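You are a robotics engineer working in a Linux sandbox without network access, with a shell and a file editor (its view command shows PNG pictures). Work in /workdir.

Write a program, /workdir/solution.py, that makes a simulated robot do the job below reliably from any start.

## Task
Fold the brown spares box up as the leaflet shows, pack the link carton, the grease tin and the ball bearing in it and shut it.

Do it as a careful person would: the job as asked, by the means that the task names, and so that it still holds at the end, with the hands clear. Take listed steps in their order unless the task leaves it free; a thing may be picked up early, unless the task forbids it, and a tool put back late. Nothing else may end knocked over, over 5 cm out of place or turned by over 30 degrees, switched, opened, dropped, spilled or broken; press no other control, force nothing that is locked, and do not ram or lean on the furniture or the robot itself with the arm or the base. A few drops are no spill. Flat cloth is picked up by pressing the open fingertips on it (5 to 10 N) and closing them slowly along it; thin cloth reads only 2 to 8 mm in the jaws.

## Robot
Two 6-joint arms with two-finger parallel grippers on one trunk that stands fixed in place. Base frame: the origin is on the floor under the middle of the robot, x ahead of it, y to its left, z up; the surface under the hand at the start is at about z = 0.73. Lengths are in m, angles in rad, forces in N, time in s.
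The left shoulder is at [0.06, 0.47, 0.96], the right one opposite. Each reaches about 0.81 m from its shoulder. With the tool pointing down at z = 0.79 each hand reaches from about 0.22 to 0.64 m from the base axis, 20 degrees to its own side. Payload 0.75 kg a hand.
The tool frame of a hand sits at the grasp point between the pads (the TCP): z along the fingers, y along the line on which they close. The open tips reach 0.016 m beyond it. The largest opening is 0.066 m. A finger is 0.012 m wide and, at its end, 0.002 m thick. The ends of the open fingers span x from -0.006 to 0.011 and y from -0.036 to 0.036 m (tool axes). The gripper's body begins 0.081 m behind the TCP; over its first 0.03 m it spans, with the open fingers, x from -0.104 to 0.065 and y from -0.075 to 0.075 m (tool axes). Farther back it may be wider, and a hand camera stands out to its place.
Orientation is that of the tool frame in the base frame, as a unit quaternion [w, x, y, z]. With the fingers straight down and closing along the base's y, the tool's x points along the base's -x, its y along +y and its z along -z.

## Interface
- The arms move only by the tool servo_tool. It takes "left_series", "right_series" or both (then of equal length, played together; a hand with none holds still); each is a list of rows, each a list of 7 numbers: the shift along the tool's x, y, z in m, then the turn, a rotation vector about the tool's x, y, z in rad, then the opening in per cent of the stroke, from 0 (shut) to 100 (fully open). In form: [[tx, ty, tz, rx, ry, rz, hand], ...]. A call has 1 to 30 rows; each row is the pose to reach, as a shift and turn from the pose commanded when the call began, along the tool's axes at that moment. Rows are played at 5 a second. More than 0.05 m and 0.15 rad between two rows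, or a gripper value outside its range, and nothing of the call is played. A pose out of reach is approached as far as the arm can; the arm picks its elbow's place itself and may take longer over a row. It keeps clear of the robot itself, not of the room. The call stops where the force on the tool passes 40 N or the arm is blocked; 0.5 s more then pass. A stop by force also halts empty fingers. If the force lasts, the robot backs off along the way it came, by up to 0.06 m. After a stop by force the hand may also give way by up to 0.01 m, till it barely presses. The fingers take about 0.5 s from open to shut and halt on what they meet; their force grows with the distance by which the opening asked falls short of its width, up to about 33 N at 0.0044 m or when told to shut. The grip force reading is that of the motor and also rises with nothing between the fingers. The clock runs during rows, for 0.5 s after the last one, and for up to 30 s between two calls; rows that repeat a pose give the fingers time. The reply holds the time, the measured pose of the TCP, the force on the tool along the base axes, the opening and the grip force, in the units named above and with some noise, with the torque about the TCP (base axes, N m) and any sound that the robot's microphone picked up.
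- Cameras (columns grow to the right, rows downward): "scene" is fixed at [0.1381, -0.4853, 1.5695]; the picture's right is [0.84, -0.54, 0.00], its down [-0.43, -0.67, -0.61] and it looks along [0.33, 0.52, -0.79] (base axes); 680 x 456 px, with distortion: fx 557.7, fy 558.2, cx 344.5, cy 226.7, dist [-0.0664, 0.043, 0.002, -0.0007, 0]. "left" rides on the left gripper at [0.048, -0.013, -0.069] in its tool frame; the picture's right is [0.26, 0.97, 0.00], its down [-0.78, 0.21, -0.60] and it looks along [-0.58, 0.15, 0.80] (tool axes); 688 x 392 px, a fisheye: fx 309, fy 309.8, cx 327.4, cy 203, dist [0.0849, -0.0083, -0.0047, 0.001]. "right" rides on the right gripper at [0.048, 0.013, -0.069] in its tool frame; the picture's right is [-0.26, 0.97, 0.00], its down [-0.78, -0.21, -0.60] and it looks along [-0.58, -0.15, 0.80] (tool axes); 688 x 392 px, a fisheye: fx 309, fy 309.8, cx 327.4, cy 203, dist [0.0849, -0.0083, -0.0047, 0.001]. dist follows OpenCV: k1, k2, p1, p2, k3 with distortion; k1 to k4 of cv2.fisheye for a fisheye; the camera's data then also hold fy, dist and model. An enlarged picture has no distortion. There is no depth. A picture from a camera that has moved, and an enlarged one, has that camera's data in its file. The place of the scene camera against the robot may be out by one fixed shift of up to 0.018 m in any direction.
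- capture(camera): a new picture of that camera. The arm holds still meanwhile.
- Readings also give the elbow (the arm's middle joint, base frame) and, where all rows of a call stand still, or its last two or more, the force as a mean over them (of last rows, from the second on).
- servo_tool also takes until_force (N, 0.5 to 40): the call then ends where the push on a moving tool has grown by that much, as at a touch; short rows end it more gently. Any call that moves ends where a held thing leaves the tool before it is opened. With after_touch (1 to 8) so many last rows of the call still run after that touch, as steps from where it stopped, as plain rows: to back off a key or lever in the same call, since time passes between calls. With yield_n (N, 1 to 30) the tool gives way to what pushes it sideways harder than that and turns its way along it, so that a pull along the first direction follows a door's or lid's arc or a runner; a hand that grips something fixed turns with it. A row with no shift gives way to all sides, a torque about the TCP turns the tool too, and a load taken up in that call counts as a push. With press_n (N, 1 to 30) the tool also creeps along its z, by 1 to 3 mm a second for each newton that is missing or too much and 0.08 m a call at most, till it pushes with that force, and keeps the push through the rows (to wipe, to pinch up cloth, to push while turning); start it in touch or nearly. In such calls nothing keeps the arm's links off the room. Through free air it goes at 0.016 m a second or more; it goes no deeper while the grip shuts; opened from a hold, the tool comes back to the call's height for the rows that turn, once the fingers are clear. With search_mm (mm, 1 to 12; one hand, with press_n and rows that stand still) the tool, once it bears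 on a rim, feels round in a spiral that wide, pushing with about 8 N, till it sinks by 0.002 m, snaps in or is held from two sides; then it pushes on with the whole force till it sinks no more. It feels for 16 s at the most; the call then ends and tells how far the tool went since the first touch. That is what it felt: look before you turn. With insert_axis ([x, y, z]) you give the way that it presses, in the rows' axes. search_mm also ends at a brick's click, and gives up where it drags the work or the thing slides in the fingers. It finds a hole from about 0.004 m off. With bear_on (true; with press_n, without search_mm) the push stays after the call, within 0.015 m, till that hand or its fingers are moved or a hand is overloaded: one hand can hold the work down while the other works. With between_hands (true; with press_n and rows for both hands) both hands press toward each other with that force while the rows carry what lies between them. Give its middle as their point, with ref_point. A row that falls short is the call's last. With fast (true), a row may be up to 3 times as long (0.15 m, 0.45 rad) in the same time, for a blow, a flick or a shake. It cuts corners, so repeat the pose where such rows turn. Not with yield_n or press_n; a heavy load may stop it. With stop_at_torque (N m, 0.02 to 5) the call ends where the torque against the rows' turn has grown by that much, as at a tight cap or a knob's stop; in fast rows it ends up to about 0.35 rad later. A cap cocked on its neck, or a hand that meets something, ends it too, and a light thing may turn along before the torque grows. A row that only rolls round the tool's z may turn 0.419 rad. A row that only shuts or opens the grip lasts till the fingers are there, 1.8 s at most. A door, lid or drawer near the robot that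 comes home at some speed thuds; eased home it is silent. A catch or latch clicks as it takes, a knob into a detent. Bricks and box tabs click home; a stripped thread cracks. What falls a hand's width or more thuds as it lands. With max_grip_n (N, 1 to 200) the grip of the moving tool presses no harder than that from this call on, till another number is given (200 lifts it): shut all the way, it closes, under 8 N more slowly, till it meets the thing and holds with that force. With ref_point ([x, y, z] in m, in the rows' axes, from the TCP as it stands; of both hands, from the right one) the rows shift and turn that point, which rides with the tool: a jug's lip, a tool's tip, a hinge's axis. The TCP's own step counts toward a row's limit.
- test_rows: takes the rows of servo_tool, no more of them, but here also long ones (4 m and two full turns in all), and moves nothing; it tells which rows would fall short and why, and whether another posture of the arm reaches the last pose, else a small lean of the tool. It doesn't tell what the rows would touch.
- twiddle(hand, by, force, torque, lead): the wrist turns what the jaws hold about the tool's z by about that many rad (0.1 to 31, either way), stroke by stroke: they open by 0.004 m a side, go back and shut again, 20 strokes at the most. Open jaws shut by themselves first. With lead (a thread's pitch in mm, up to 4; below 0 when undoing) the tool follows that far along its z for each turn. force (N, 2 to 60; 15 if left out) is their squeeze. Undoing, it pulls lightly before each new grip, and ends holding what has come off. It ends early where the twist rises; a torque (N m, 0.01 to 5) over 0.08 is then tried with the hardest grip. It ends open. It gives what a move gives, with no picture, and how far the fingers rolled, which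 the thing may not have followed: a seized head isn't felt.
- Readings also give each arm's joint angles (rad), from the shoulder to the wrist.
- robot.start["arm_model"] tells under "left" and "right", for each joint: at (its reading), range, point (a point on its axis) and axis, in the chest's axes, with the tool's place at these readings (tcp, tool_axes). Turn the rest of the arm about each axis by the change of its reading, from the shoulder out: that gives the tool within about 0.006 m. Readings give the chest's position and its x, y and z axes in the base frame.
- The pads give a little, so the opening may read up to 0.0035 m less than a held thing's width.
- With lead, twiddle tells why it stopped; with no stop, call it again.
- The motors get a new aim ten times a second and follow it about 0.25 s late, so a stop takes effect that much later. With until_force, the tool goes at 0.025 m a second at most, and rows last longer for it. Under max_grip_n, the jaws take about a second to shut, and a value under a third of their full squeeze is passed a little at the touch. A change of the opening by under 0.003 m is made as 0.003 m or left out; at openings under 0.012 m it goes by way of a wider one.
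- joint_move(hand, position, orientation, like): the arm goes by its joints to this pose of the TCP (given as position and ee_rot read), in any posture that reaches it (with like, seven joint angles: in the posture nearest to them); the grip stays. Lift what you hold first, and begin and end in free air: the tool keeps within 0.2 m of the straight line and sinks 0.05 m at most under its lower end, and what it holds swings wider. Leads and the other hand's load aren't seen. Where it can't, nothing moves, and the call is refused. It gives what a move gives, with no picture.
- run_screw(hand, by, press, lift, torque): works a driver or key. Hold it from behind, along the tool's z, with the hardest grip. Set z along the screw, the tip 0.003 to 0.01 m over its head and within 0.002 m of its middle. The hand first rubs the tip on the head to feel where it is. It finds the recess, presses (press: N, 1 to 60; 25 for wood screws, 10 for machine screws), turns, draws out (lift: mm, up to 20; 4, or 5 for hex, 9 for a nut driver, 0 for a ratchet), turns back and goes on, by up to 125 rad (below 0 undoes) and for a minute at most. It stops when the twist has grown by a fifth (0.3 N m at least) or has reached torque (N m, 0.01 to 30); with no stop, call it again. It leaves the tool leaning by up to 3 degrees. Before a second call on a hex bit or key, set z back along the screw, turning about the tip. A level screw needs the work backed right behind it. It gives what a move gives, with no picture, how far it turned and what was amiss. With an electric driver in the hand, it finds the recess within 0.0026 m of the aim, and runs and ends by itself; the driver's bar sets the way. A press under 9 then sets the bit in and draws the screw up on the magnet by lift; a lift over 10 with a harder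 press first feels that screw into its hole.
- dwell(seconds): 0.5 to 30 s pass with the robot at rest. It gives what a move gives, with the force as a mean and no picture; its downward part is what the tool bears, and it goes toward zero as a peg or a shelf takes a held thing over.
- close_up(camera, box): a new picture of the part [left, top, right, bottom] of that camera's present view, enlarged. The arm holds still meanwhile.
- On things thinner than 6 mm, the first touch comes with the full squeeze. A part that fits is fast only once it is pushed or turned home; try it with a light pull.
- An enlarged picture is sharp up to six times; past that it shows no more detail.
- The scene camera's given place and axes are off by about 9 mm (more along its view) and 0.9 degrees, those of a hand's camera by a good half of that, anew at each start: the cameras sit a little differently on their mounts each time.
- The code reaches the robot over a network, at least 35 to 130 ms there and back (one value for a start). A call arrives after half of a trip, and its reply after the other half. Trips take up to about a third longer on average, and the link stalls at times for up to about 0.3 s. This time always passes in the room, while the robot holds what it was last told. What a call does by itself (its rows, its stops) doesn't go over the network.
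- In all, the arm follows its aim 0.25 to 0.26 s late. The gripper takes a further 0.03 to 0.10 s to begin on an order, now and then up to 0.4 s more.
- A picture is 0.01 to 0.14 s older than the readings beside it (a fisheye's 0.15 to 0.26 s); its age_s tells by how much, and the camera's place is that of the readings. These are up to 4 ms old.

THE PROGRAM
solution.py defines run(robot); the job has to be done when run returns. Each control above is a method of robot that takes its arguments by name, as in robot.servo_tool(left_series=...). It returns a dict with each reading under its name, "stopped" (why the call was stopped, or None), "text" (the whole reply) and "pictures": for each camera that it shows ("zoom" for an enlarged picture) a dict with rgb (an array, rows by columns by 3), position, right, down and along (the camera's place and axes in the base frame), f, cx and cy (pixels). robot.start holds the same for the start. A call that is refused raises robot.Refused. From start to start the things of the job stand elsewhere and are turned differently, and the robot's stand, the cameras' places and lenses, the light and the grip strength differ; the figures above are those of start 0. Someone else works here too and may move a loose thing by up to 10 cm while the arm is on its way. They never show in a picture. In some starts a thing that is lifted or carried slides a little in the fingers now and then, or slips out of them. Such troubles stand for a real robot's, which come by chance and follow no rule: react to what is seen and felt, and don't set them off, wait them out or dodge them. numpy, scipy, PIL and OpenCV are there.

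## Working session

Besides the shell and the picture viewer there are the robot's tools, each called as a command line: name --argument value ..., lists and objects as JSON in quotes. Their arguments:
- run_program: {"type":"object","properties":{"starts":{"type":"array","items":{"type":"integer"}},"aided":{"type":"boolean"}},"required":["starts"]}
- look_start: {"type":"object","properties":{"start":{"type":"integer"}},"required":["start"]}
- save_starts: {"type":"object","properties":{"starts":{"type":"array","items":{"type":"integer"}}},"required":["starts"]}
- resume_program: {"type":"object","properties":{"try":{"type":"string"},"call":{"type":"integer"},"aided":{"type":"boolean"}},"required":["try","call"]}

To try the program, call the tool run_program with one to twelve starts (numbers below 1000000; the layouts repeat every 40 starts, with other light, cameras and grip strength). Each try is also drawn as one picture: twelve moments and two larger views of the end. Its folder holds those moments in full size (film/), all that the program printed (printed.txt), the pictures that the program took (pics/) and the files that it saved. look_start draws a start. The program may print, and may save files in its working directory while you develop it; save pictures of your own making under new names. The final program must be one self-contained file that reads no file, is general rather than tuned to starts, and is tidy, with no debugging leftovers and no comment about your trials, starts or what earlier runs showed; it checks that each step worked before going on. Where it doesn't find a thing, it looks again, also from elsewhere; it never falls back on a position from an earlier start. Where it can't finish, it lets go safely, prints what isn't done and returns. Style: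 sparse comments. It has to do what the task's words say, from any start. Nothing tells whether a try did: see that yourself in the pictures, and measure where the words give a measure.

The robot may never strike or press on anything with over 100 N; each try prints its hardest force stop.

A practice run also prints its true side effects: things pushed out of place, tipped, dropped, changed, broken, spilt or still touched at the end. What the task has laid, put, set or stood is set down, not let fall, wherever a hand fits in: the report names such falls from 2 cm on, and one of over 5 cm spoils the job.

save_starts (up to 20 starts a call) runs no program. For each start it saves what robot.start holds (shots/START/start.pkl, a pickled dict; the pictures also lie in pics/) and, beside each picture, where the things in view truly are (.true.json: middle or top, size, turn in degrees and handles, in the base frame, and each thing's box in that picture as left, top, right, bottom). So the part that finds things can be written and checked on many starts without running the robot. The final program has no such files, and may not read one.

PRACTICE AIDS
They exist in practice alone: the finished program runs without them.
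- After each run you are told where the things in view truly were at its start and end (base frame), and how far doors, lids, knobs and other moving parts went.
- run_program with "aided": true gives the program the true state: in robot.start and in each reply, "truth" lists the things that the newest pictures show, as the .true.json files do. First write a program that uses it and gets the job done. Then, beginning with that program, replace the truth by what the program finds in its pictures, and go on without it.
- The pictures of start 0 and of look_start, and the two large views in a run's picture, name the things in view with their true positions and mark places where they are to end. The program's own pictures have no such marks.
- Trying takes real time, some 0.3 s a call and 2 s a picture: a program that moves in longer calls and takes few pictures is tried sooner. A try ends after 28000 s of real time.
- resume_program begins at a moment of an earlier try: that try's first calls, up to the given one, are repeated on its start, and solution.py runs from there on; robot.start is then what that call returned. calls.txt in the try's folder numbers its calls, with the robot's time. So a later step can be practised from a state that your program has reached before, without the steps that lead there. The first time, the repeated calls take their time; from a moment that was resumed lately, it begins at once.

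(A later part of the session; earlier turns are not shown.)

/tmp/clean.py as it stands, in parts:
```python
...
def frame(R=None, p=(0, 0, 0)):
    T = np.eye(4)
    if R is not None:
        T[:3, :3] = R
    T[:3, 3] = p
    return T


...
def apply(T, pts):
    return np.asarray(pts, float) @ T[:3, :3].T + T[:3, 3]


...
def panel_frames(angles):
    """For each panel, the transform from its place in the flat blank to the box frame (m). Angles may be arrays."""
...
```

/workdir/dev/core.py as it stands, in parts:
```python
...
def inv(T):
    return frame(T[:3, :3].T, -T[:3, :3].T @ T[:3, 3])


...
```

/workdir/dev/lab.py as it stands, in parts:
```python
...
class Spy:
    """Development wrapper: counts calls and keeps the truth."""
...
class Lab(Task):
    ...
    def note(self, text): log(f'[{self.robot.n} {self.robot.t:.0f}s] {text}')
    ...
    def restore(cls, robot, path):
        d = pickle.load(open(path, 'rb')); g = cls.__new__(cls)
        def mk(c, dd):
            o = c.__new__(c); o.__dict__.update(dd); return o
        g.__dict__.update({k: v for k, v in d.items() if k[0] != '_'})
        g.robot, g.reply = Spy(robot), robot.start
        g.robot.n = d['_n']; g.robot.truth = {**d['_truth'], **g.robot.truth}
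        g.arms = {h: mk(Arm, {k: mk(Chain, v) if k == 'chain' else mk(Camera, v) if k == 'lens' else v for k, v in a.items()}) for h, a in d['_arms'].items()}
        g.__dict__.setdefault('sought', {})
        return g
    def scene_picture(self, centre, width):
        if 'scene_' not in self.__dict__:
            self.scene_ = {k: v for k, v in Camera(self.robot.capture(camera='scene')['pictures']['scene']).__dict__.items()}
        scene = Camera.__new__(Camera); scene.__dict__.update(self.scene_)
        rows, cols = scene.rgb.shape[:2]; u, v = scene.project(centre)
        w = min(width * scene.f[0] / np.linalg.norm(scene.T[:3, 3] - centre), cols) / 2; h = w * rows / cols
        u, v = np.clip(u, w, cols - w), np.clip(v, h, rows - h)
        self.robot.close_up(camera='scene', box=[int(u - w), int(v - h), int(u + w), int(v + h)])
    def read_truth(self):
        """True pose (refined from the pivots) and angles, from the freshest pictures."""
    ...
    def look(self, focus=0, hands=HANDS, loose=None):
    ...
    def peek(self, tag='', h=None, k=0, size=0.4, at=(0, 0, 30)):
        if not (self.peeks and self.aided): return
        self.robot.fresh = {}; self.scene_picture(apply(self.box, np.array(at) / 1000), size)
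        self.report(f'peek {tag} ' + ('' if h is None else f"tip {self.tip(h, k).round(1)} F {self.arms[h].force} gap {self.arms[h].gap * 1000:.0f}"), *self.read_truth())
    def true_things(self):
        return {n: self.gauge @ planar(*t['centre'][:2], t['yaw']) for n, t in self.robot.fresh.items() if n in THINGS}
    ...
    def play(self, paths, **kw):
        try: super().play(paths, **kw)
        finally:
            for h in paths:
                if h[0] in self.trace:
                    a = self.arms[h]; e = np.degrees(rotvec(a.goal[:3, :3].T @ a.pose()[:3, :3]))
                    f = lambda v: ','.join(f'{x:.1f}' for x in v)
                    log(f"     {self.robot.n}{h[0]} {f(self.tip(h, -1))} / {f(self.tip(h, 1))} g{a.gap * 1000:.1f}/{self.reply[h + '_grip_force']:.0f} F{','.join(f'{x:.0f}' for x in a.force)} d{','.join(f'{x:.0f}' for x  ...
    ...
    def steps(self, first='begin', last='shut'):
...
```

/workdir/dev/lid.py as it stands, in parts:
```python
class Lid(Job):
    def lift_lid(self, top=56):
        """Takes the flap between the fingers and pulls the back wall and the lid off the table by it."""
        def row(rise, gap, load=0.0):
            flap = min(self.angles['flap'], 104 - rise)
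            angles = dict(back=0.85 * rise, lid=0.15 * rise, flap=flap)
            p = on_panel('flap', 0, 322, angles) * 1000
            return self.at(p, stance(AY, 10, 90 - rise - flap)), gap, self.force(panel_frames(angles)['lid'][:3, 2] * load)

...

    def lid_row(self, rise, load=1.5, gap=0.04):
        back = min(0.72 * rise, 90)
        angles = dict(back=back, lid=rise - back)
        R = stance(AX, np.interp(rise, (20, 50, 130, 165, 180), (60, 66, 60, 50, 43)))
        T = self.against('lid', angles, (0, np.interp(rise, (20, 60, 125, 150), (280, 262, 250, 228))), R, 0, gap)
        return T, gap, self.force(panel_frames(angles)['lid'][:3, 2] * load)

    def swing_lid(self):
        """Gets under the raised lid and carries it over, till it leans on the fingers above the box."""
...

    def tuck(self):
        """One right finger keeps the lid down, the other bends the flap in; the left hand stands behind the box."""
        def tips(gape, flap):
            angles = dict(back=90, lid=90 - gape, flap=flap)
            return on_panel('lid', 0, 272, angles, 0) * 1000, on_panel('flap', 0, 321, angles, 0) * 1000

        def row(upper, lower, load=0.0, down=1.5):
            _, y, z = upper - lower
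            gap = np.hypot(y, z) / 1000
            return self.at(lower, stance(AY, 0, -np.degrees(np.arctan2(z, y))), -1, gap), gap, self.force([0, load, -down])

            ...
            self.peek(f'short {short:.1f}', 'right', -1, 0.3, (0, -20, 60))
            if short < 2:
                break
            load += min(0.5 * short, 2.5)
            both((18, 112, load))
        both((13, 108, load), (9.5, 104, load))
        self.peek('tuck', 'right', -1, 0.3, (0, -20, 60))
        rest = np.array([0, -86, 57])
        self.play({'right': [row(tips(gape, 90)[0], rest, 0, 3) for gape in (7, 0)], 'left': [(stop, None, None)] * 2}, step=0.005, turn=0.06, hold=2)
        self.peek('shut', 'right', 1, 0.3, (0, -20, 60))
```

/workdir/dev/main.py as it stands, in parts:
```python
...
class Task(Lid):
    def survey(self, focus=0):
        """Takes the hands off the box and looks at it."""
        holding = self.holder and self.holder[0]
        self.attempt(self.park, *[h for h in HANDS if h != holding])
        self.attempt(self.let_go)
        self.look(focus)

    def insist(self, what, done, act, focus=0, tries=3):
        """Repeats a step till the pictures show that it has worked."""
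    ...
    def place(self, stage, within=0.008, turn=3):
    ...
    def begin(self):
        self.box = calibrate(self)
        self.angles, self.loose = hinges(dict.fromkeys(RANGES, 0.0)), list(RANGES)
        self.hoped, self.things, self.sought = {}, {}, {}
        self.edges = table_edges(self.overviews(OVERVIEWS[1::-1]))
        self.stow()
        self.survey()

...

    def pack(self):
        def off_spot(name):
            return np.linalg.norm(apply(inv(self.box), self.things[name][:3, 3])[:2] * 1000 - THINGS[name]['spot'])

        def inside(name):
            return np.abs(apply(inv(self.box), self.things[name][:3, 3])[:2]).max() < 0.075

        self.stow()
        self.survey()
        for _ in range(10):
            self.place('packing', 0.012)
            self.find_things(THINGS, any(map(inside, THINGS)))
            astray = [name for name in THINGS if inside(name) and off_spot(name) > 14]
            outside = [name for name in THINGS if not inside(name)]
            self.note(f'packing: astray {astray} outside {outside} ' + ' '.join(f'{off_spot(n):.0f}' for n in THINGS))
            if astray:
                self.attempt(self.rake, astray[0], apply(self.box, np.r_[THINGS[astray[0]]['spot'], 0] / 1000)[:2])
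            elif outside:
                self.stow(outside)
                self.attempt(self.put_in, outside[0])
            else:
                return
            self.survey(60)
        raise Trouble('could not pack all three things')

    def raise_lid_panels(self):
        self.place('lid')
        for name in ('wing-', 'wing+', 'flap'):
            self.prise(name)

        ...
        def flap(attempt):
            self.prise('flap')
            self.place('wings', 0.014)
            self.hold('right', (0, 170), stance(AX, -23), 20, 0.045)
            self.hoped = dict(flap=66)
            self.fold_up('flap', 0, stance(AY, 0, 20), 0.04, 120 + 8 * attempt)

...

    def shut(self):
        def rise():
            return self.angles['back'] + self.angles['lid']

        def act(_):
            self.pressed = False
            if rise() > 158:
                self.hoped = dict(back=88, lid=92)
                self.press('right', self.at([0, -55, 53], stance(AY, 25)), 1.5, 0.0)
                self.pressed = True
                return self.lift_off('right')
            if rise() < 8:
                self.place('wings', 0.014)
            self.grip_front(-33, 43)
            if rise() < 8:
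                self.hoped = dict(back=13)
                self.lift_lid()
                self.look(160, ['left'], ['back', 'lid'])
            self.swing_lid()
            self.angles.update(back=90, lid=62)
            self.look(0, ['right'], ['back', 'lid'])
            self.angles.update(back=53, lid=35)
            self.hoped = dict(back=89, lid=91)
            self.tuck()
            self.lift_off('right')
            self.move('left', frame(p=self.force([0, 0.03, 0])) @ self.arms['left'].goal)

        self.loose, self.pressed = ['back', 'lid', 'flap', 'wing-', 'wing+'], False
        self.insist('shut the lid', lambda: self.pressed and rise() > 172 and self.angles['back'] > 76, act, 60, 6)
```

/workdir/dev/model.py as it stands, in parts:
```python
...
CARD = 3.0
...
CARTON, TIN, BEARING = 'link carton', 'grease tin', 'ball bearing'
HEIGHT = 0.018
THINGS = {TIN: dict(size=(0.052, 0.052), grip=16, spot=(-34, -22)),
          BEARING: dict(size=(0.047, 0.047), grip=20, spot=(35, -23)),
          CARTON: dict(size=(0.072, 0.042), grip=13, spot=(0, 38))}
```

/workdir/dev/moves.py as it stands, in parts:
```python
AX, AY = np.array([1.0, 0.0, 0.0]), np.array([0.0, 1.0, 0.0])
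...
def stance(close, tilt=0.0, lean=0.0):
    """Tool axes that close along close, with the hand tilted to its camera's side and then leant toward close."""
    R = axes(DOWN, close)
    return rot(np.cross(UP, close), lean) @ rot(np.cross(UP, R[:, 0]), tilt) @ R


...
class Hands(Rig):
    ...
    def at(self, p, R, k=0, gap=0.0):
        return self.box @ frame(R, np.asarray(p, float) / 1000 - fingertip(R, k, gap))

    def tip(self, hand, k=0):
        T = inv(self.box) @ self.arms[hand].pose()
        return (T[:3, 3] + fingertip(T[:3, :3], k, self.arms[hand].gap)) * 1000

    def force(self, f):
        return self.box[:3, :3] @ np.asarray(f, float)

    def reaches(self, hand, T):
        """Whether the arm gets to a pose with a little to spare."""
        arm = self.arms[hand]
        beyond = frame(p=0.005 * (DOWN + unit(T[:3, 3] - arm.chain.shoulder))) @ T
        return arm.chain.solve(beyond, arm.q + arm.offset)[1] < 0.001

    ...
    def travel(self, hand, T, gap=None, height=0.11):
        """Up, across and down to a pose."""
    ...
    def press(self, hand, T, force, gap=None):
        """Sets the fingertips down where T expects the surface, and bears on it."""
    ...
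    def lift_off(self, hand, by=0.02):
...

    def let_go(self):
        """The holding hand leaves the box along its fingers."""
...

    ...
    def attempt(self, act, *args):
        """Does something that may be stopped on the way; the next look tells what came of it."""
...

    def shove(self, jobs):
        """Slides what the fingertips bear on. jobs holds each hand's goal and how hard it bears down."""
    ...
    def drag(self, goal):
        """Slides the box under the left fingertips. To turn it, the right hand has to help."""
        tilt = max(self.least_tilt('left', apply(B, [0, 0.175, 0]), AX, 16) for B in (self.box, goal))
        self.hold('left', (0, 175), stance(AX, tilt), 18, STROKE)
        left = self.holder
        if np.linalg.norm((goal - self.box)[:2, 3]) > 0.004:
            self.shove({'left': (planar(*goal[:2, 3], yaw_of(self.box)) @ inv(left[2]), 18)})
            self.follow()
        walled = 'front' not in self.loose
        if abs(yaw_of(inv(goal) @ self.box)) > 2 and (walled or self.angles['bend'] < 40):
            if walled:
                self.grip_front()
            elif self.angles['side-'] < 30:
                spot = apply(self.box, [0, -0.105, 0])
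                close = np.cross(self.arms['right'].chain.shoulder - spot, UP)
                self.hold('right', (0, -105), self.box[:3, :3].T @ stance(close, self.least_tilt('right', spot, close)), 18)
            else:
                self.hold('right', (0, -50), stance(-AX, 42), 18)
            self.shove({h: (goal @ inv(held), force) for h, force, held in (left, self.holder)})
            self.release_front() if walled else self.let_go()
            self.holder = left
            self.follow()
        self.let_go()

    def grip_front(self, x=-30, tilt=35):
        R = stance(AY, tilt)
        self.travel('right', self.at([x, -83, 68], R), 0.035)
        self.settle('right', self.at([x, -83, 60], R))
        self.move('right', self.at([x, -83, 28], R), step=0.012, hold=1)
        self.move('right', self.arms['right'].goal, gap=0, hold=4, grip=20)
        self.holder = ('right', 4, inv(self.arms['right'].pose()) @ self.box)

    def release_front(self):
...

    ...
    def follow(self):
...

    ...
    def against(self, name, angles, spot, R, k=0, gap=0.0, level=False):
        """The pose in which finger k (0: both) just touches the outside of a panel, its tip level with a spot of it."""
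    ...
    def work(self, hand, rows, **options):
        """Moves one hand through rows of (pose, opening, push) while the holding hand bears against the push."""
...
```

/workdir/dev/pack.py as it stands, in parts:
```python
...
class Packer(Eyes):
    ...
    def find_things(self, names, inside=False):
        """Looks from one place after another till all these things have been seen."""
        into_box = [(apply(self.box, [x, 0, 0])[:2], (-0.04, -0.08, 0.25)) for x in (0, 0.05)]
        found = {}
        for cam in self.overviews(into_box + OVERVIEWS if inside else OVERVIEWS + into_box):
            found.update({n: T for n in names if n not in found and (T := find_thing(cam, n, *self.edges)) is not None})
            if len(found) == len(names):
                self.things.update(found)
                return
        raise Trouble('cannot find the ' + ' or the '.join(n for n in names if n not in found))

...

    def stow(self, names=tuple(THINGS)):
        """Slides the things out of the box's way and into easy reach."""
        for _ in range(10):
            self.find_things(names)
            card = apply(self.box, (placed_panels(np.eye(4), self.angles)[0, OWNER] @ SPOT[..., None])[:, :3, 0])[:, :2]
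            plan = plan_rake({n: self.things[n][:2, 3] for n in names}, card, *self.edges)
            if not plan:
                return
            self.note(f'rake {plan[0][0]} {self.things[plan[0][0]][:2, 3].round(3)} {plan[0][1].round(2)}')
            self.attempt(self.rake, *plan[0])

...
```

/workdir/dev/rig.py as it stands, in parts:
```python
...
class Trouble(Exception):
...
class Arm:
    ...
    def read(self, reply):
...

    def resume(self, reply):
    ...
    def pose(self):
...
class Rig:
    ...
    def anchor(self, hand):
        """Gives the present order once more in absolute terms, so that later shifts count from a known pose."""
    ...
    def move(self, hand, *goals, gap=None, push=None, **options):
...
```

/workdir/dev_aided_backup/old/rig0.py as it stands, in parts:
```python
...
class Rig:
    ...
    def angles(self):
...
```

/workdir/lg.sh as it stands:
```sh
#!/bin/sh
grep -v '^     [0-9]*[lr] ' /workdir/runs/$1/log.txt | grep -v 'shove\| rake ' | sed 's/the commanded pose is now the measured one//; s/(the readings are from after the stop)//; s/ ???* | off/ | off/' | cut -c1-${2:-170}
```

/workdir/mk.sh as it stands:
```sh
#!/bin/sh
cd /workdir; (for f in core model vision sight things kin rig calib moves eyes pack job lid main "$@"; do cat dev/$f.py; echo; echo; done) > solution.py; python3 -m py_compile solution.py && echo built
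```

```bash
cd /workdir; for d in runs/09[19]* runs/10[036]*; do echo "$(basename $d) $(grep -A3 'peek 122' $d/log.txt | grep -E 'peek 122|look' | sed -E 's/.*(tip \[[^]]*\]).*\| off/\1 off/; s/.*look.*\| off/ -> off/' | tr '\n' ' ')"; done; grep -c MOVED runs/09[19]*/log.txt runs/10[036]*/log.txt | grep -v ':0'; grep MOVED runs/*/log.txt | cut -c1-150 | tail -20
cat > dev/x.py <<'E'
def run(robot):
    t = robot.start['time']
    if t < 1: return Lab(Spy(robot)).steps()
    g = Lab.restore(robot, '/workdir/runs/106_start69/ck_shut.pkl')
    for a in g.arms.values(): a.read(robot.start); a.resume(robot.start); a.grip = a.gap
    def show(tag):
        g.robot.fresh = {}; g.scene_picture(apply(g.box, [0, -0.0, 0.05]), 0.35)
        B, A, missing, b = g.read_truth(); keep = g.box; g.box = B
        print(tag, b['centre'], b['yaw'], b['tilt'], {k: round(v, 1) for k, v in A.items() if k in ('back', 'lid', 'wing-', 'wing+', 'side+', 'bear+')}, (apply(inv(B), g.true_things().get(BEARING, np.eye(4))[:3, 3]) * 1000).round()[:2], g.tip('left').round(1), g.arms['left'].force)
        g.box = keep; return B
    g.box = show('start')
    g.arms['left'].grip = 0.04
    g.move('left', g.lid_row(122)); g.anchor('left'); show(122)
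    for r in (127, 132, 138, 143, 148, 152):
        g.move('left', g.lid_row(r), step=0.01); show(r)
E
./mk.sh lab x
```

```text
091_start43 tip [  0.6  32.1 142.6] off 3 1 0.8  -> off 3 0 0.7 
091_start44 tip [ -2.   33.  142.1] off 2 0 -0.1  -> off 1 -1 0.4 
091_start45 
091_start46 tip [  1.4  30.8 142.1] off 0 1 0.1  -> off 0 -0 0.1 
091_start48 tip [ -3.2  34.5 143.2] off 3 -1 -0.5  -> off 3 -2 -0.4 
091_start50 tip [ -0.9  29.5 142.5] off 3 -0 0.6  -> off 3 -1 0.5 
099_start45 tip [ -3.6  36.8 144.4] off 2 -1 0.3  -> off 2 -2 0.5 
100_start51 tip [  0.3  29.2 141.6] off -0 1 0.2  -> off -0 0 0.1 
100_start52 tip [ -3.   36.3 143.6] off -1 1 -0.3  -> off -1 0 0.0 
100_start53 tip [ -4.5  35.5 143.6] off 1 -1 -0.3  -> off 1 -2 -0.0 
100_start55 tip [ -2.   31.7 143.8] off 0 1 -0.8  -> off 0 -0 -0.6 
100_start56 
100_start57 
100_start58 tip [ -4.8  31.5 143.5] off 2 -1 -1.0  -> off 2 -2 -0.7 
100_start59 tip [ -2.1  35.4 143.3] off 3 0 -0.4  -> off 3 -1 0.0 
100_start61 tip [  0.7  29.  144.1] off -0 0 -0.3  -> off -0 -0 -0.2 
100_start62 tip [ -3.5  33.5 143.4] off 2 -1 -0.1  -> off 2 -2 0.2 
103_start56 tip [ -0.7  30.  142. ] off 4 -0 0.6  -> off 4 -1 0.4 
103_start57 
106_start69 tip [ -0.3  31.2 142.9] off 3 1 1.1  -> off 3 0 1.2 
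106_start73 tip [ -3.7  34.6 144.3] off 3 -1 0.1  -> off 3 -1 0.3 
106_start76 tip [ -1.6  36.1 144.4] off 1 -0 -0.2  -> off 1 -1 0.0 
runs/091_start48/log.txt:1
runs/100_start51/log.txt:1
runs/103_start57/log.txt:8
runs/091_start48/log.txt:[497 992s] MOVED? link carton from [ 0.313 -0.221] true [0.37, -0.213, 0.739]
runs/100_start51/log.txt:[70 114s] MOVED? link carton from [ 0.623 -0.19 ] true [0.579, -0.149, 0.739]
runs/103_start57/log.txt:[67 108s] MOVED? link carton from [ 0.304 -0.052] true [0.303, -0.053, 0.739]
runs/103_start57/log.txt:[90 144s] MOVED? link carton from [ 0.305 -0.051] true [0.303, -0.053, 0.739]
runs/103_start57/log.txt:[104 165s] MOVED? link carton from [ 0.304 -0.052] true [0.303, -0.053, 0.739]
runs/103_start57/log.txt:[112 179s] MOVED? link carton from [ 0.303 -0.052] true [0.303, -0.053, 0.739]
runs/103_start57/log.txt:[120 192s] MOVED? link carton from [ 0.304 -0.051] true [0.303, -0.053, 0.739]
runs/103_start57/log.txt:[128 205s] MOVED? link carton from [ 0.304 -0.052] true [0.303, -0.053, 0.739]
runs/103_start57/log.txt:[142 227s] MOVED? link carton from [ 0.304 -0.053] true [0.303, -0.053, 0.739]
runs/103_start57/log.txt:[156 248s] MOVED? link carton from [ 0.304 -0.053] true [0.303, -0.053, 0.739]
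built
```

resume_program --try "105_start69" --call 596 --aided true

```text
start 69: the program ran to its end; ended at 1367 s after 16 calls; force stops 0; side effects: spares box lid is still touched; picture: runs/114_start69/film.png
truly, at the start (base frame, m): brown spares box middle [0.369, 0.122, 0.731], turned -13.0 degrees; link carton middle [0.433, -0.162, 0.739], turned 0.0 degrees; brown spares box inside top [0.369, 0.124, 0.733], turned -13.0 degrees; grease tin middle [0.458, -0.252, 0.739], turned -142.0 degrees; ball bearing middle [0.336, -0.221, 0.739], turned -155.0 degrees; brown spares box left front ear middle [0.241, 0.036, 0.731], turned to -0.0 degrees (shut 90.0, open 0.0); brown spares box left side middle [0.265, 0.145, 0.731], turned to -0.0 degrees (shut 90.0, open 0.0); brown spares box front wall middle [0.345, 0.013, 0.731], turned to -0.0 degrees (shut 90.0, open 0.0); brown spares box wall top middle [0.338, -0.015, 0.731], turned to -0.0 degrees (shut 90.0, open 0.0); brown spares box inner wall middle [0.332, -0.042, 0.731], turned to 0.0 degrees (shut 90.0, open 0.0); brown spares box left back ear middle [0.29, 0.254, 0.731], turned to 0.0 degrees (shut 90.0, open 0.0); brown spares box back wall middle [0.394, 0.231, 0.731], turned to -0.0 degrees (shut 90.0, open 0.0); brown spares box right front ear middle [0.448, -0.011, 0.731], turned to -0.0 degrees (shut 90.0, open 0.0); brown spares box right side middle [0.473, 0.099, 0.731], turned to -0.0 degrees (shut 90.0, open 0.0); wheel fork middle [0.274, -0.437, 0.751], turned -92.0 degrees; wheel fork middle [0.404, -0.439, 0.751], turned -88.0 degrees
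truly, at the end (base frame, m): brown spares box middle [0.397, -0.148, 0.731], turned -4.0 degrees; link carton middle [0.395, -0.1, 0.742], turned -5.0 degrees; grease tin middle [0.36, -0.16, 0.742], turned -146.0 degrees; ball bearing middle [0.455, -0.118, 0.742], turned -172.0 degrees; brown spares box lid middle [0.398, -0.128, 0.83], turned to 52.8 degrees (shut 90.0, open 0.0); brown spares box right lid wing middle [0.472, -0.147, 0.817], turned to 96.5 degrees (shut 90.0, open 0.0); brown spares box left lid wing middle [0.322, -0.136, 0.817], turned to 95.2 degrees (shut 90.0, open 0.0); brown spares box left front ear middle [0.339, -0.228, 0.757], turned to 89.6 degrees (shut 90.0, open 0.0); brown spares box back wall middle [0.403, -0.062, 0.757], turned to 90.5 degrees (shut 90.0, open 0.0); brown spares box wall top middle [0.391, -0.232, 0.782], turned to 89.0 degrees (shut 90.0, open 0.0); brown spares box right back ear middle [0.456, -0.069, 0.757], turned to 90.5 degrees (shut 90.0, open 0.0); brown spares box front wall middle [0.391, -0.235, 0.757], turned to 89.4 degrees (shut 90.0, open 0.0); brown spares box left back ear middle [0.349, -0.062, 0.757], turned to 91.1 degrees (shut 90.0, open 0.0); brown spares box inner wall middle [0.391, -0.228, 0.757], turned to 90.2 degrees (shut 90.0, open 0.0); brown spares box right side middle [0.479, -0.154, 0.757], turned to 89.2 degrees (shut 90.0, open 0.0); brown spares box left side middle [0.315, -0.143, 0.757], turned to 89.5 degrees (shut 90.0, open 0.0)
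truly, parts that move: brown spares box left front ear turns from 90 (shut) to 0 (open) degrees: -0 at the start, -0 to 89.6 on the way, 89.6 at the end; brown spares box left side turns from 90 (shut) to 0 (open) degrees: -0 at the start, -0 to 89.5 on the way, 89.5 at the end; brown spares box front wall turns from 90 (shut) to 0 (open) degrees: -0 at the start, -0 to 89.4 on the way, 89.4 at the end; brown spares box wall top turns from 90 (shut) to 0 (open) degrees: -0 at the start, -0 to 89 on the way, 89 at the end; brown spares box inner wall turns from 90 (shut) to 0 (open) degrees: 0 at the start, 0 to 90.2 on the way, 90.2 at the end; brown spares box left back ear turns from 90 (shut) to 0 (open) degrees: 0 at the start, 0 to 91.3 on the way, 91.1 at the end; brown spares box back wall turns from 90 (shut) to 0 (open) degrees: -0 at the start, -0 to 90.5 on the way, 90.5 at the end; brown spares box right front ear turns from 90 (shut) to 0 (open) degrees: -0 at the start, -0 to -0 on the way, -0 at the end
start [0.4, -0.126, 0.731] -2.0 0 {'wing-': 95.3, 'lid': 31.5, 'back': 90.5, 'bear+': 90.6, 'wing+': 96.6, 'side+': 89.3} [ 35. -21.] [ -3.   29.9 141.9] [-3.8  4.3  0.6]
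122 [0.4, -0.134, 0.731] -1.0 0 {'wing-': 95.3, 'lid': 27.1, 'back': 90.5, 'bear+': 90.6, 'wing+': 96.6, 'side+': 89.3} [ 36. -22.] [ -4.4  30.7 157.9] [ 0.3 -0.4 -0.1]
127 [0.4, -0.134, 0.731] -1.0 0 {'wing-': 95.3, 'lid': 33.2, 'back': 90.5, 'bear+': 90.6, 'wing+': 96.6, 'side+': 89.5} [ 36. -22.] [ -1.5  28.8 137.8] [-3.6  4.4  1.3]
132 [0.397, -0.148, 0.731] -4.0 0 {'wing-': 95.2, 'lid': 31.8, 'back': 90.5, 'bear+': 90.5, 'wing+': 96.5, 'side+': 89.2} [56. 34.] [ -0.1  38.2 128.2] [-3.   4.8  2.7]
138 [0.397, -0.148, 0.731] -4.0 0 {'wing-': 95.2, 'lid': 37.2, 'back': 90.5, 'bear+': 90.5, 'wing+': 96.5, 'side+': 89.2} [56. 34.] [  0.4  34.4 119.2] [-3.9  4.4  2.5]
143 [0.397, -0.148, 0.731] -4.0 0 {'wing-': 95.2, 'lid': 42.9, 'back': 90.5, 'bear+': 90.5, 'wing+': 96.5, 'side+': 89.2} [56. 34.] [  1.2  32.6 109.7] [-3.2  4.4  3.1]
148 [0.397, -0.148, 0.731] -4.0 0 {'wing-': 95.2, 'lid': 48.3, 'back': 90.5, 'bear+': 90.5, 'wing+': 96.5, 'side+': 89.2} [56. 34.] [  1.5  30.8 101. ] [-4.1  4.2  3. ]
152 [0.397, -0.148, 0.731] -4.0 0 {'wing-': 95.2, 'lid': 52.8, 'back': 90.5, 'bear+': 90.5, 'wing+': 96.5, 'side+': 89.2} [56. 34.] [ 1.3 29.2 95.1] [-3.5  3.8  2.8]
```

```bash
cd /workdir; python3 - <<'E'
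s=open('dev/main.py').read()
old=s[s.index("    def pack(self):"):s.index("    def raise_lid_panels")]
new='''    def pack(self):
        self.stow()
        self.survey()
        self.fill()

    def fill(self):
        """Sees to it that each thing lies at its spot in the box, clear of the lid's wings and flap."""
        for _ in range(10):
            if len(self.packed) < len(THINGS):
                self.place('packing', 0.012)
            self.find_things(THINGS, bool(self.packed))
            self.packed = [name for name in THINGS if np.abs(self.in_box(name)).max() < 75]
            astray = [name for name in self.packed if np.any(np.abs(self.in_box(name) - THINGS[name]['spot']) > (8, 12))]
            outside = [name for name in THINGS if name not in self.packed]
            self.note(f'packing: astray {astray} outside {outside} ' + ' '.join(f'{(self.in_box(n) - THINGS[n]["spot"]).round()}' for n in self.packed))
            if astray:
                self.attempt(self.shift, astray[0])
            elif outside:
                self.stow(outside)
                self.attempt(self.put_in, outside[0])
                self.packed.append(None)
            else:
                return
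            self.survey(60)
        raise Trouble('could not pack all three things')

'''
new=new.replace("                self.packed.append(None)\n","")
new=new.replace("self.find_things(THINGS, bool(self.packed))","self.find_things(THINGS, bool(self.packed))")
s=s.replace(old,new)
s=s.replace("self.hoped, self.things, self.sought = {}, {}, {}","self.hoped, self.things, self.sought, self.packed = {}, {}, {}, []")
old=s[s.index("    def shut(self):"):]
new='''    def shut(self):
        def act(_):
            self.pressed = False
            if self.rise() > 158:
                self.hoped = dict(back=88, lid=92)
                self.press('right', self.at([0, -55, 53], stance(AY, 25)), 1.5, 0.0)
                self.note(f'    pressed at {self.tip("right").round(1)}')
                self.pressed = self.tip('right')[2] < 58
                return self.lift_off('right')
            self.fill()
            self.place('wings', 0.014, 5)
            self.grip_front(-33, 43)
            if self.rise() < 8:
                self.hoped = dict(back=13)
                self.lift_lid()
                self.look(160, ['left'], ['back', 'lid'])
            self.swing_lid()
            self.angles.update(back=90, lid=62)
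            self.hoped = dict(lid=50)
            self.look(0, ['right'], ['back', 'lid'])
            self.angles.update(back=53, lid=50)
            self.hoped = dict(back=89, lid=91)
            self.tuck()
            self.lift_off('right')
            self.move('left', frame(p=self.force([0, 0.03, 0])) @ self.arms['left'].goal)

        self.loose, self.pressed = ['back', 'lid', 'flap', 'wing-', 'wing+'], False
        self.insist('shut the lid', lambda: self.pressed and self.rise() > 172 and self.angles['back'] > 76, act, 60, 6)
'''
s=s.replace(old,new)
open('dev/main.py','w').write(s)

s=open('dev/moves.py').read()
s=s.replace('''    def reaches(self, hand, T):''','''    def rise(self):
        return self.angles['back'] + self.angles['lid']

    def reaches(self, hand, T):''')
s=s.replace('''        """Slides the box under the left fingertips. To turn it, the right hand has to help."""
''','''        """Slides the box under the left fingertips. To turn it, the right hand has to help."""
        if self.rise() > 12:
            return self.tow(goal)
''')
s=s.replace('''    def grip_front(self''','''    def tow(self, goal):
        """Slides the box by its front wall."""
        self.grip_front(-15)
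        self.move('right', goal @ inv(self.holder[2]), step=0.008, turn=0.03, hold=1)
        self.follow()
        self.release_front()

    def grip_front(self''')
open('dev/moves.py','w').write(s)

s=open('dev/pack.py').read()
s=s.replace('''    def stow(self, names''','''    def in_box(self, name):
        return apply(inv(self.box), self.things[name][:3, 3])[:2] * 1000

    def shift(self, name):
        """Slides a thing that lies in the box to its spot. The hand comes and goes from the front, under the lid."""
        start = np.clip(self.in_box(name), (-48, -50), (48, 45))
        end = start + THINGS[name]['spot'] - self.in_box(name)
        R = stance(-AX, np.interp(min(start[1], end[1]), (-50, -15), (10, 32)))
        self.travel('right', self.at([start[0], min(start[1], -25), 46], R), 0.026, 0.075)
        self.move('right', self.at([*start, 46], R), step=0.015)
        self.peek('over', 'right', 0, 0.35, (0, 0, 60))
        C = self.press('right', self.at([*start, CARD + HEIGHT * 1000], R), 4)
        self.shove({'right': (frame(p=self.force([*(end - start) / 1000, 0])) @ C, 5)})
        self.peek('slid', 'right', 0, 0.35, (0, 0, 60))
        self.lift_off('right')
        self.move('right', self.at([end[0], min(end[1], -25), 46], R), step=0.015)

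    def stow(self, names''')
s=s.replace("(-0.04, -0.08, 0.25)) for x in (0, 0.05)]","(-0.04, -0.14 if self.rise() > 12 else -0.08, 0.25)) for x in (0, 0.05)]")
open('dev/pack.py','w').write(s)

s=open('dev/lid.py').read()
old=s[s.index("        self.play({'right': [row(tips(gape, 90)[0], rest"):]
new='''        for gape in (6, 0):
            self.play({'right': [row(tips(gape, 90)[0], rest, 0, 3)], 'left': [(stop, None, None)]}, step=0.005, turn=0.06, hold=1)
            self.peek(f'shut {self.tip("right", 1)[2] - tips(gape, 90)[0][2]:.1f}', 'right', 1, 0.3, (0, -20, 60))
            if self.tip('right', 1)[2] > tips(gape, 90)[0][2] + 7:
                break
'''
s=s.replace(old,new)
open('dev/lid.py','w').write(s)
s=open('dev/lab.py').read()
s=s.replace("g.__dict__.setdefault('sought', {})","g.__dict__.setdefault('sought', {}); g.__dict__.setdefault('packed', list(THINGS) if 'front' not in g.loose and g.box[1, 3] < -0.09 else [])")
open('dev/lab.py','w').write(s)
E
cat > dev/x.py <<'E'
def run(robot):
    t = robot.start['time']
    if t < 1: return Lab(Spy(robot)).steps()
    g = Lab.restore(robot, '/workdir/runs/106_start69/ck_shut.pkl')
    for a in g.arms.values(): a.read(robot.start); a.resume(robot.start); a.grip = a.gap
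    g.angles.update(back=53, lid=50); g.loose = ['back', 'lid', 'flap', 'wing-', 'wing+']
    g.survey(60)
    g.steps('shut')
E
./mk.sh lab x; grep -n "def watch_pose" -A14 dev/calib.py
```

```text
built
8:def watch_pose(arm, target, offset):
9-    """The pose that shows the hand camera a point from this offset, in the part of the picture above the fingers."""
10-    offset = np.asarray(offset, float)
11-    aim = arm.mount[:3, :3] @ [0, -0.27, 0.96]
12-    R = axes(-offset, np.cross(DOWN, offset)) @ axes(aim, AY).T
13-    return frame(R, target + offset - R @ arm.mount[:3, 3])
14-
15-
16-def view_poses(arm, box, count):
17-    """Reachable poses in free air that show the hand camera much of the blank, with the wrist's angles well spread."""
18-    rng = np.random.default_rng(0)
19-    cam = arm.lens
20-    hidden = finger_shadow(cam, arm.mount, STROKE).astype(np.float32)
21-    outline = apply(box, np.column_stack([EDGES[1] / 1000, np.zeros(len(EDGES[1]))]))
22-    body = [[x, y, z] for x in (-0.105, 0.065) for y in (-0.075, 0.075) for z in (-0.08, -0.13)] + [[0, 0, -0.24]]
```

resume_program --try "105_start69" --call 615 --aided true

```text
start 69: the program ran to its end; ended at 1690 s after 159 calls; force stops 0; side effects: none; picture: runs/115_start69/film.png
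truly, at the start (base frame, m): brown spares box middle [0.369, 0.122, 0.731], turned -13.0 degrees; link carton middle [0.433, -0.162, 0.739], turned 0.0 degrees; brown spares box inside top [0.369, 0.124, 0.733], turned -13.0 degrees; grease tin middle [0.458, -0.252, 0.739], turned -142.0 degrees; ball bearing middle [0.336, -0.221, 0.739], turned -155.0 degrees; brown spares box left front ear middle [0.241, 0.036, 0.731], turned to -0.0 degrees (shut 90.0, open 0.0); brown spares box left side middle [0.265, 0.145, 0.731], turned to -0.0 degrees (shut 90.0, open 0.0); brown spares box front wall middle [0.345, 0.013, 0.731], turned to -0.0 degrees (shut 90.0, open 0.0); brown spares box wall top middle [0.338, -0.015, 0.731], turned to -0.0 degrees (shut 90.0, open 0.0); brown spares box inner wall middle [0.332, -0.042, 0.731], turned to 0.0 degrees (shut 90.0, open 0.0); brown spares box left back ear middle [0.29, 0.254, 0.731], turned to 0.0 degrees (shut 90.0, open 0.0); brown spares box back wall middle [0.394, 0.231, 0.731], turned to -0.0 degrees (shut 90.0, open 0.0); brown spares box right front ear middle [0.448, -0.011, 0.731], turned to -0.0 degrees (shut 90.0, open 0.0); brown spares box right side middle [0.473, 0.099, 0.731], turned to -0.0 degrees (shut 90.0, open 0.0); wheel fork middle [0.274, -0.437, 0.751], turned -92.0 degrees; wheel fork middle [0.404, -0.439, 0.751], turned -88.0 degrees
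truly, at the end (base frame, m): brown spares box middle [0.413, -0.155, 0.731], turned -1.0 degrees; brown spares box inside top [0.413, -0.153, 0.733], turned -1.0 degrees; wheel fork middle [0.274, -0.511, 0.751], turned -87.0 degrees; wheel fork middle [0.274, -0.437, 0.751], turned -92.0 degrees; wheel fork middle [0.404, -0.508, 0.751], turned -93.0 degrees; polish bottle middle [0.4, 0.668, 0.77], turned -90.0 degrees; wheel fork middle [0.404, -0.439, 0.751], turned -88.0 degrees; compound bar middle [0.405, 0.739, 0.766], turned -98.0 degrees; brown spares box wall top middle [0.411, -0.239, 0.782], turned to 85.9 degrees (shut 90.0, open 0.0); brown spares box front wall middle [0.411, -0.242, 0.757], turned to 89.4 degrees (shut 90.0, open 0.0); brown spares box inner wall middle [0.411, -0.235, 0.757], turned to 93.2 degrees (shut 90.0, open 0.0); brown spares box lid flap middle [0.412, -0.23, 0.76], turned to 86.9 degrees (shut 90.0, open 0.0); brown spares box left side middle [0.332, -0.153, 0.757], turned to 91.5 degrees (shut 90.0, open 0.0); brown spares box left lid wing middle [0.338, -0.15, 0.762], turned to 94.9 degrees (shut 90.0, open 0.0)
truly, parts that move: brown spares box left front ear turns from 90 (shut) to 0 (open) degrees: -0 at the start, -0 to 89.6 on the way, 89.6 at the end; brown spares box left side turns from 90 (shut) to 0 (open) degrees: -0 at the start, -0 to 91.5 on the way, 91.5 at the end; brown spares box front wall turns from 90 (shut) to 0 (open) degrees: -0 at the start, -0 to 90.3 on the way, 89.4 at the end; brown spares box wall top turns from 90 (shut) to 0 (open) degrees: -0 at the start, -0 to 89 on the way, 85.9 at the end; brown spares box inner wall turns from 90 (shut) to 0 (open) degrees: 0 at the start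, 0 to 93.6 on the way, 93.2 at the end; brown spares box left back ear turns from 90 (shut) to 0 (open) degrees: 0 at the start, 0 to 104.7 on the way, 89.9 at the end; brown spares box back wall turns from 90 (shut) to 0 (open) degrees: -0 at the start, -0 to 90.5 on the way, 87.5 at the end; brown spares box right front ear turns from 90 (shut) to 0 (open) degrees: -0 at the start, -0 to -0 on the way, -0 at the end
done 817 1690
```

```bash
cd /workdir; ./lg.sh 115_start69 220
```

```text
[669 1421s]     fit 0.93
[669 1421s]   look (0.404 -0.134 -4) POSE [-2.1  3.2] -0.4 | back=48 bear-=89 inner=90 lid=44 top=89 | off -4 -13 -1.1
[669 1421s] === checkpoint shut
[669 1421s] shut the lid #0
[673 1427s] packing: astray ['ball bearing'] outside [] [0. 5.] [23. 53.] [-4.  8.]
[676 1431s]   peek over tip [47.4 30.8 44.9] F [-3.1 -2.9  1.1] gap 26 | bear+=89 | off 2 -3 0.4
[683 1439s]   peek slid tip [ 27.4 -22.   18.8] F [3.7 3.1 2.4] gap 26 |  | off 2 -4 0.3
[691 1453s]     fit 0.94
[691 1453s]   look (0.403 -0.137 -4) |  | off 2 -4 0.3
[693 1458s] packing: astray ['ball bearing'] outside [] [1. 8.] [ 7. 16.] [-6.  8.]
[696 1462s]   peek over tip [41.  -6.9 45.4] F [-2.8 -2.1  0.7] gap 26 |  | off 2 -1 0.5
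[702 1467s]   peek slid tip [ 34.6 -22.9  18.9] F [3.2 3.8 4. ] gap 26 |  | off 2 -1 0.5
[710 1482s]     fit 0.93
[710 1482s]   look (0.403 -0.138 -4) |  | off 2 -1 0.5
[712 1486s] packing: astray [] outside [] [-0.  9.] [-1.  2.] [-7. 10.]
[721 1507s]   peek 122 tip [ -0.1  36.6 146.1] F [-3.8  6.3  3.1] gap 39 | back=67 bear+=94 bear-=94 lid=58 | off 5 -2 -1.0
[727 1520s]     fit 0.97
[729 1522s]     fit 0.96
[729 1522s]   look (0.416 -0.193 -3) | back=74 bear+=106 bear-=92 wing+=95 | off 15 -49 1.6
[732 1528s]   peek engaged tip [  0.5 -60.4 104.4] F [ 1.2 -0.7  3.1] gap 44 | back=76 flap=116 | off 1 -0 0.3
[735 1532s]   peek behind tip [ 3.8 94.9 38.7] F [-4.7  5.5  2.6] gap 50 | back=65 bear+=91 flap=68 lid=48 | off 5 -18 0.1
[737 1535s]   peek short -8.2 tip [ -3.8 -65.2  79.4] F [-1.2  0.   1.8] gap 30 | back=71 | off 5 -21 0.5
[739 1537s]   peek tuck tip [ -2.7 -69.   57.2] F [ 0.6 -0.9  1. ] gap 32 | flap=71 | off 5 -21 0.6
[741 1539s]   peek shut -2.6 tip [  0.  -50.1  64.6] F [-3.1 -1.8  1. ] gap 39 | back=63 lid=54 | off 6 -23 0.3
[743 1541s]   peek shut -2.5 tip [ -1.1 -49.3  50.6] F [-2.4 -1.6  1.1] gap 39 | back=59 lid=47 | off 6 -24 0.3
[752 1561s]     fit 0.83
[752 1561s]   look (0.418 -0.212 -3) POSE [-3.1  4.6] -0.4 | back=49 flap=68 lid=45 | off 6 -24 0.3
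[752 1561s] shut the lid #1
[754 1569s] packing: astray [] outside [] [-0.  7.] [0. 0.] [-7.  7.]
[754 1569s] slide the box to its place #0
[767 1598s]     fit 0.95
[767 1598s]   look (0.413 -0.129 -1) WRONG wing+:102/95 | inner=92 top=87 | off 4 1 0.2
[775 1617s]   peek 122 tip [ -2.   29.7 145.1] F [-3.8  6.4  1.8] gap 40 | back=70 lid=57 wing-=94 | off 1 -1 0.1
[781 1629s]     fit 0.84
[781 1629s]   look (0.423 -0.150 -0) WRONG wing+:102/97 | back=83 bear+=105 bear-=104 lid=61 side+=92 side-=92 wing+=97 | off 9 -20 0.7
[784 1635s]   peek engaged tip [ -0.6 -58.1 102.9] F [2.3 2.2 0. ] gap 44 | back=85 bear-=90 lid=72 | off -2 0 0.4
[787 1639s]   peek behind tip [ 2.3 93.7 36.1] F [-3.2  4.4  2.1] gap 50 | back=90 lid=67 | off -2 0 0.3
[789 1641s]   peek short 0.4 tip [ -0.3 -68.6  79.2] F [-1.  -3.4  2.9] gap 30 | flap=116 lid=72 | off -2 -1 0.3
[791 1643s]   peek tuck tip [ -0.6 -74.7  55.5] F [ 1.7 -3.5  1.3] gap 33 | flap=109 lid=80 | off -2 -2 0.3
[793 1645s]   peek shut -2.2 tip [ -1.9 -47.3  65. ] F [-1.9 -1.1  2.1] gap 40 | flap=94 lid=84 | off -3 -2 0.0
[795 1648s]   peek shut -1.6 tip [ -1.1 -48.6  51.5] F [-4.1 -1.6  0.3] gap 37 | flap=89 lid=91 | off -3 -2 0.0
[804 1668s]     fit 0.99
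[804 1668s]   look (0.420 -0.158 -1) WRONG flap:109/88 wing-:107/95 wing+:102/96 POSE [-0.4 -5.4] -0.6 | back=87 | off -3 -2 0.0
[804 1668s] shut the lid #2
[810 1677s]     pressed at [  1.3 -57.   50.9]
[817 1690s]     fit 0.97
[817 1690s]   look (0.421 -0.155 -1) WRONG lid:88/93 flap:111/87 wing-:106/95 wing+:102/96 | flap=87 lid=93 | off 0 5 0.5
[817 1690s] === checkpoint end
```

```bash
cd /workdir; python3 - <<'E'
s=open('dev/lid.py').read()
old=s[s.index("    def lid_row(self"):s.index("    def tuck(self)")]
new='''    def lid_row(self, back, lid, along, load=1.5, gap=0.04):
        angles = dict(back=back, lid=lid)
        R = stance(AX, np.interp(back + lid, (20, 50, 130, 165, 180), (60, 66, 60, 50, 43)))
        return self.against('lid', angles, (0, along), R, 0, gap), gap, self.force(panel_frames(angles)['lid'][:3, 2] * load)

    def swing_lid(self):
        """Gets under the raised lid and carries it over, till it leans on the fingers above the box."""
        def row(rise, load=1.5):
            back = min(0.72 * rise, 90)
            return self.lid_row(back, rise - back, np.interp(rise, (20, 60, 125, 150), (280, 262, 250, 228)), load)

        self.grip_front(-33, 43)
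        if self.rise() < 8:
            self.hoped = dict(back=13)
            self.lift_lid()
            self.look(160, ['left'], ['back', 'lid'])
        rise = np.clip(self.rise(), 16, 115)
        first = row(rise, 0)
        self.travel('left', frame(p=self.force([0, 0.05, 0])) @ first[0], 0.04)
        self.work('left', [first] + [row(r) for r in (28, 38, 50, 60, 75, 90, 105, 122) if r > rise], step=0.015, hold=1)
        self.peek('122', 'left', 0, 0.45, (0, 60, 60))
        self.release_front()
        self.move('left', row(138), row(152), step=0.01, hold=1)

    def lean_lid(self):
        """The same for a lid that has sprung back. Its crease gives more now, so the fingers bear close to it."""
        back, lid = self.angles['back'], self.angles['lid']
        self.press('right', self.at([0, -83, 53], stance(-AX, 45)), 10, 0.05)
        self.holder = ('right', 10, inv(self.arms['right'].pose()) @ self.box)
        first = self.lid_row(back, lid, 166, 0)
        self.travel('left', frame(p=self.force([0, 0.04, 0])) @ first[0], 0.04, 0.16)
        self.work('left', [first] + [self.lid_row(*a, 166, 2.5) for a in np.linspace((back, lid), (90, 62), 6)[1:]], step=0.008, hold=1)
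        self.peek('leant', 'left', 0, 0.45, (0, 60, 60))
        self.let_go()
        self.move('right', frame(p=[0, -0.06, 0]) @ self.arms['right'].goal)

'''
s=s.replace(old,new)
open('dev/lid.py','w').write(s)
s=open('dev/main.py').read()
old=s[s.index("            self.grip_front(-33, 43)\n"):s.index("            self.angles.update(back=90, lid=62)")]
s=s.replace(old,"            self.lean_lid() if self.angles['lid'] > 28 else self.swing_lid()\n")
open('dev/main.py','w').write(s)
E
head -3 runs/115_start69/calls.txt; grep -n "1482\|1598\|1561" runs/115_start69/calls.txt; ls runs/115_start69/*.pkl | grep ck_
```

```text
1 3.5 s servo_tool
2 4.3 s joint_move
3 5.2 s joint_move
709:709 1561.3 s servo_tool
runs/115_start69/ck_669.pkl
runs/115_start69/ck_691.pkl
runs/115_start69/ck_710.pkl
runs/115_start69/ck_752.pkl
runs/115_start69/ck_767.pkl
runs/115_start69/ck_804.pkl
runs/115_start69/ck_817.pkl
runs/115_start69/ck_end.pkl
runs/115_start69/ck_shut.pkl
```

```bash
cd /workdir; grep -E "^(667|724) " runs/115_start69/calls.txt; cat > dev/x.py <<'E'
def run(robot):
    t = robot.start['time']
    if t < 1: return Lab(Spy(robot)).steps()
    g = Lab.restore(robot, '/workdir/runs/115_start69/ck_%d.pkl' % (710 if t < 1550 else 767))
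    g.steps('shut')
E
./mk.sh lab x
```

```text
667 1481.6 s servo_tool
724 1597.8 s servo_tool
built
```

resume_program --try "115_start69" --call 667 --aided true

```text
start 69: the program ran to its end; ended at 1571 s after 51 calls; force stops 0; side effects: none; picture: runs/116_start69/film.png
truly, at the start (base frame, m): brown spares box middle [0.369, 0.122, 0.731], turned -13.0 degrees; link carton middle [0.433, -0.162, 0.739], turned 0.0 degrees; brown spares box inside top [0.369, 0.124, 0.733], turned -13.0 degrees; grease tin middle [0.458, -0.252, 0.739], turned -142.0 degrees; ball bearing middle [0.336, -0.221, 0.739], turned -155.0 degrees; brown spares box left front ear middle [0.241, 0.036, 0.731], turned to -0.0 degrees (shut 90.0, open 0.0); brown spares box left side middle [0.265, 0.145, 0.731], turned to -0.0 degrees (shut 90.0, open 0.0); brown spares box front wall middle [0.345, 0.013, 0.731], turned to -0.0 degrees (shut 90.0, open 0.0); brown spares box wall top middle [0.338, -0.015, 0.731], turned to -0.0 degrees (shut 90.0, open 0.0); brown spares box inner wall middle [0.332, -0.042, 0.731], turned to 0.0 degrees (shut 90.0, open 0.0); brown spares box left back ear middle [0.29, 0.254, 0.731], turned to 0.0 degrees (shut 90.0, open 0.0); brown spares box back wall middle [0.394, 0.231, 0.731], turned to -0.0 degrees (shut 90.0, open 0.0); brown spares box right front ear middle [0.448, -0.011, 0.731], turned to -0.0 degrees (shut 90.0, open 0.0); brown spares box right side middle [0.473, 0.099, 0.731], turned to -0.0 degrees (shut 90.0, open 0.0); wheel fork middle [0.274, -0.437, 0.751], turned -92.0 degrees; wheel fork middle [0.404, -0.439, 0.751], turned -88.0 degrees
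truly, at the end (base frame, m): brown spares box middle [0.398, -0.146, 0.731], turned -4.0 degrees; brown spares box inside top [0.398, -0.145, 0.733], turned -4.0 degrees; wheel fork middle [0.274, -0.511, 0.751], turned -87.0 degrees; wheel fork middle [0.274, -0.437, 0.751], turned -92.0 degrees; wheel fork middle [0.404, -0.508, 0.751], turned -93.0 degrees; polish bottle middle [0.4, 0.668, 0.77], turned -90.0 degrees; wheel fork middle [0.404, -0.439, 0.751], turned -88.0 degrees; compound bar middle [0.405, 0.739, 0.766], turned -98.0 degrees; brown spares box wall top middle [0.392, -0.23, 0.782], turned to 89.0 degrees (shut 90.0, open 0.0); brown spares box front wall middle [0.392, -0.233, 0.757], turned to 89.4 degrees (shut 90.0, open 0.0); brown spares box inner wall middle [0.392, -0.226, 0.757], turned to 90.2 degrees (shut 90.0, open 0.0); brown spares box lid flap middle [0.393, -0.221, 0.758], turned to 86.2 degrees (shut 90.0, open 0.0)
truly, parts that move: brown spares box left front ear turns from 90 (shut) to 0 (open) degrees: -0 at the start, -0 to -0 on the way, -0 at the end; brown spares box left side turns from 90 (shut) to 0 (open) degrees: -0 at the start, -0 to 89.4 on the way, 89.4 at the end; brown spares box front wall turns from 90 (shut) to 0 (open) degrees: -0 at the start, -0 to 89.4 on the way, 89.4 at the end; brown spares box wall top turns from 90 (shut) to 0 (open) degrees: -0 at the start, -0 to 89 on the way, 89 at the end; brown spares box inner wall turns from 90 (shut) to 0 (open) degrees: 0 at the start, 0 to 90.2 on the way, 90.2 at the end; brown spares box left back ear turns from 90 (shut) to 0 (open) degrees: 0 at the start, 0 to 90.1 on the way, 89.4 at the end; brown spares box back wall turns from 90 (shut)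 to 0 (open) degrees: -0 at the start, -0 to 90.5 on the way, 87.6 at the end; brown spares box right front ear turns from 90 (shut) to 0 (open) degrees: -0 at the start, -0 to -0 on the way, -0 at the end
done 761 1570
```

```bash
cd /workdir; ./lg.sh 116_start69 220
```

```text
[710 1482s] === checkpoint shut
[710 1482s] shut the lid #0
[712 1485s] packing: astray [] outside [] [-0.  9.] [-1.  2.] [-6. 10.]
[721 1504s]   peek leant tip [-1.1 63.2 63.1] F [-4.5  6.5  3.6] gap 39 | back=90 flap=68 lid=65 | off 3 -0 0.3
[726 1510s]     fit 0.88
[726 1510s]   look (0.408 -0.141 -4) WRONG back:96/90 lid:59/65 | flap=65 | off 4 -1 0.4
[729 1517s]   peek engaged tip [ -0.1 -58.5 102.5] F [ 3.   3.7 -1.2] gap 44 | lid=66 | off -2 1 0.2
[732 1521s]   peek behind tip [ 2.2 93.7 35.7] F [-3.   4.5  1.2] gap 50 |  | off -2 1 0.3
[734 1523s]   peek short 1.6 tip [ -0.1 -68.9  81.3] F [ 0.2 -2.7  0.9] gap 30 | flap=112 lid=71 | off -1 -0 0.7
[736 1525s]   peek tuck tip [ -0.3 -75.1  56.8] F [ 0.7 -1.8  1.3] gap 33 | flap=106 lid=80 | off -2 -1 0.5
[738 1527s]   peek shut -2.9 tip [ -1.3 -46.9  64.4] F [-2.9 -2.   1.7] gap 40 | flap=94 lid=85 | off -2 -3 0.3
[740 1530s]   peek shut -1.9 tip [ -0.3 -49.6  51.2] F [-3.1 -2.2  1.4] gap 36 | back=88 flap=88 lid=92 | off -2 -3 0.3
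[749 1549s]     fit 0.99
[749 1549s]   look (0.405 -0.148 -4) WRONG flap:67/88 wing-:110/95 POSE [-1.1 -4. ] -0.4 |  | off -2 -3 0.3
[749 1549s] shut the lid #1
[754 1558s]     pressed at [  0.5 -55.1  49. ]
[761 1570s]     fit 0.99
[761 1570s]   look (0.405 -0.146 -5) WRONG flap:108/86 wing-:110/95 | flap=86 lid=94 | off 1 4 0.4
[761 1570s] === checkpoint end
```

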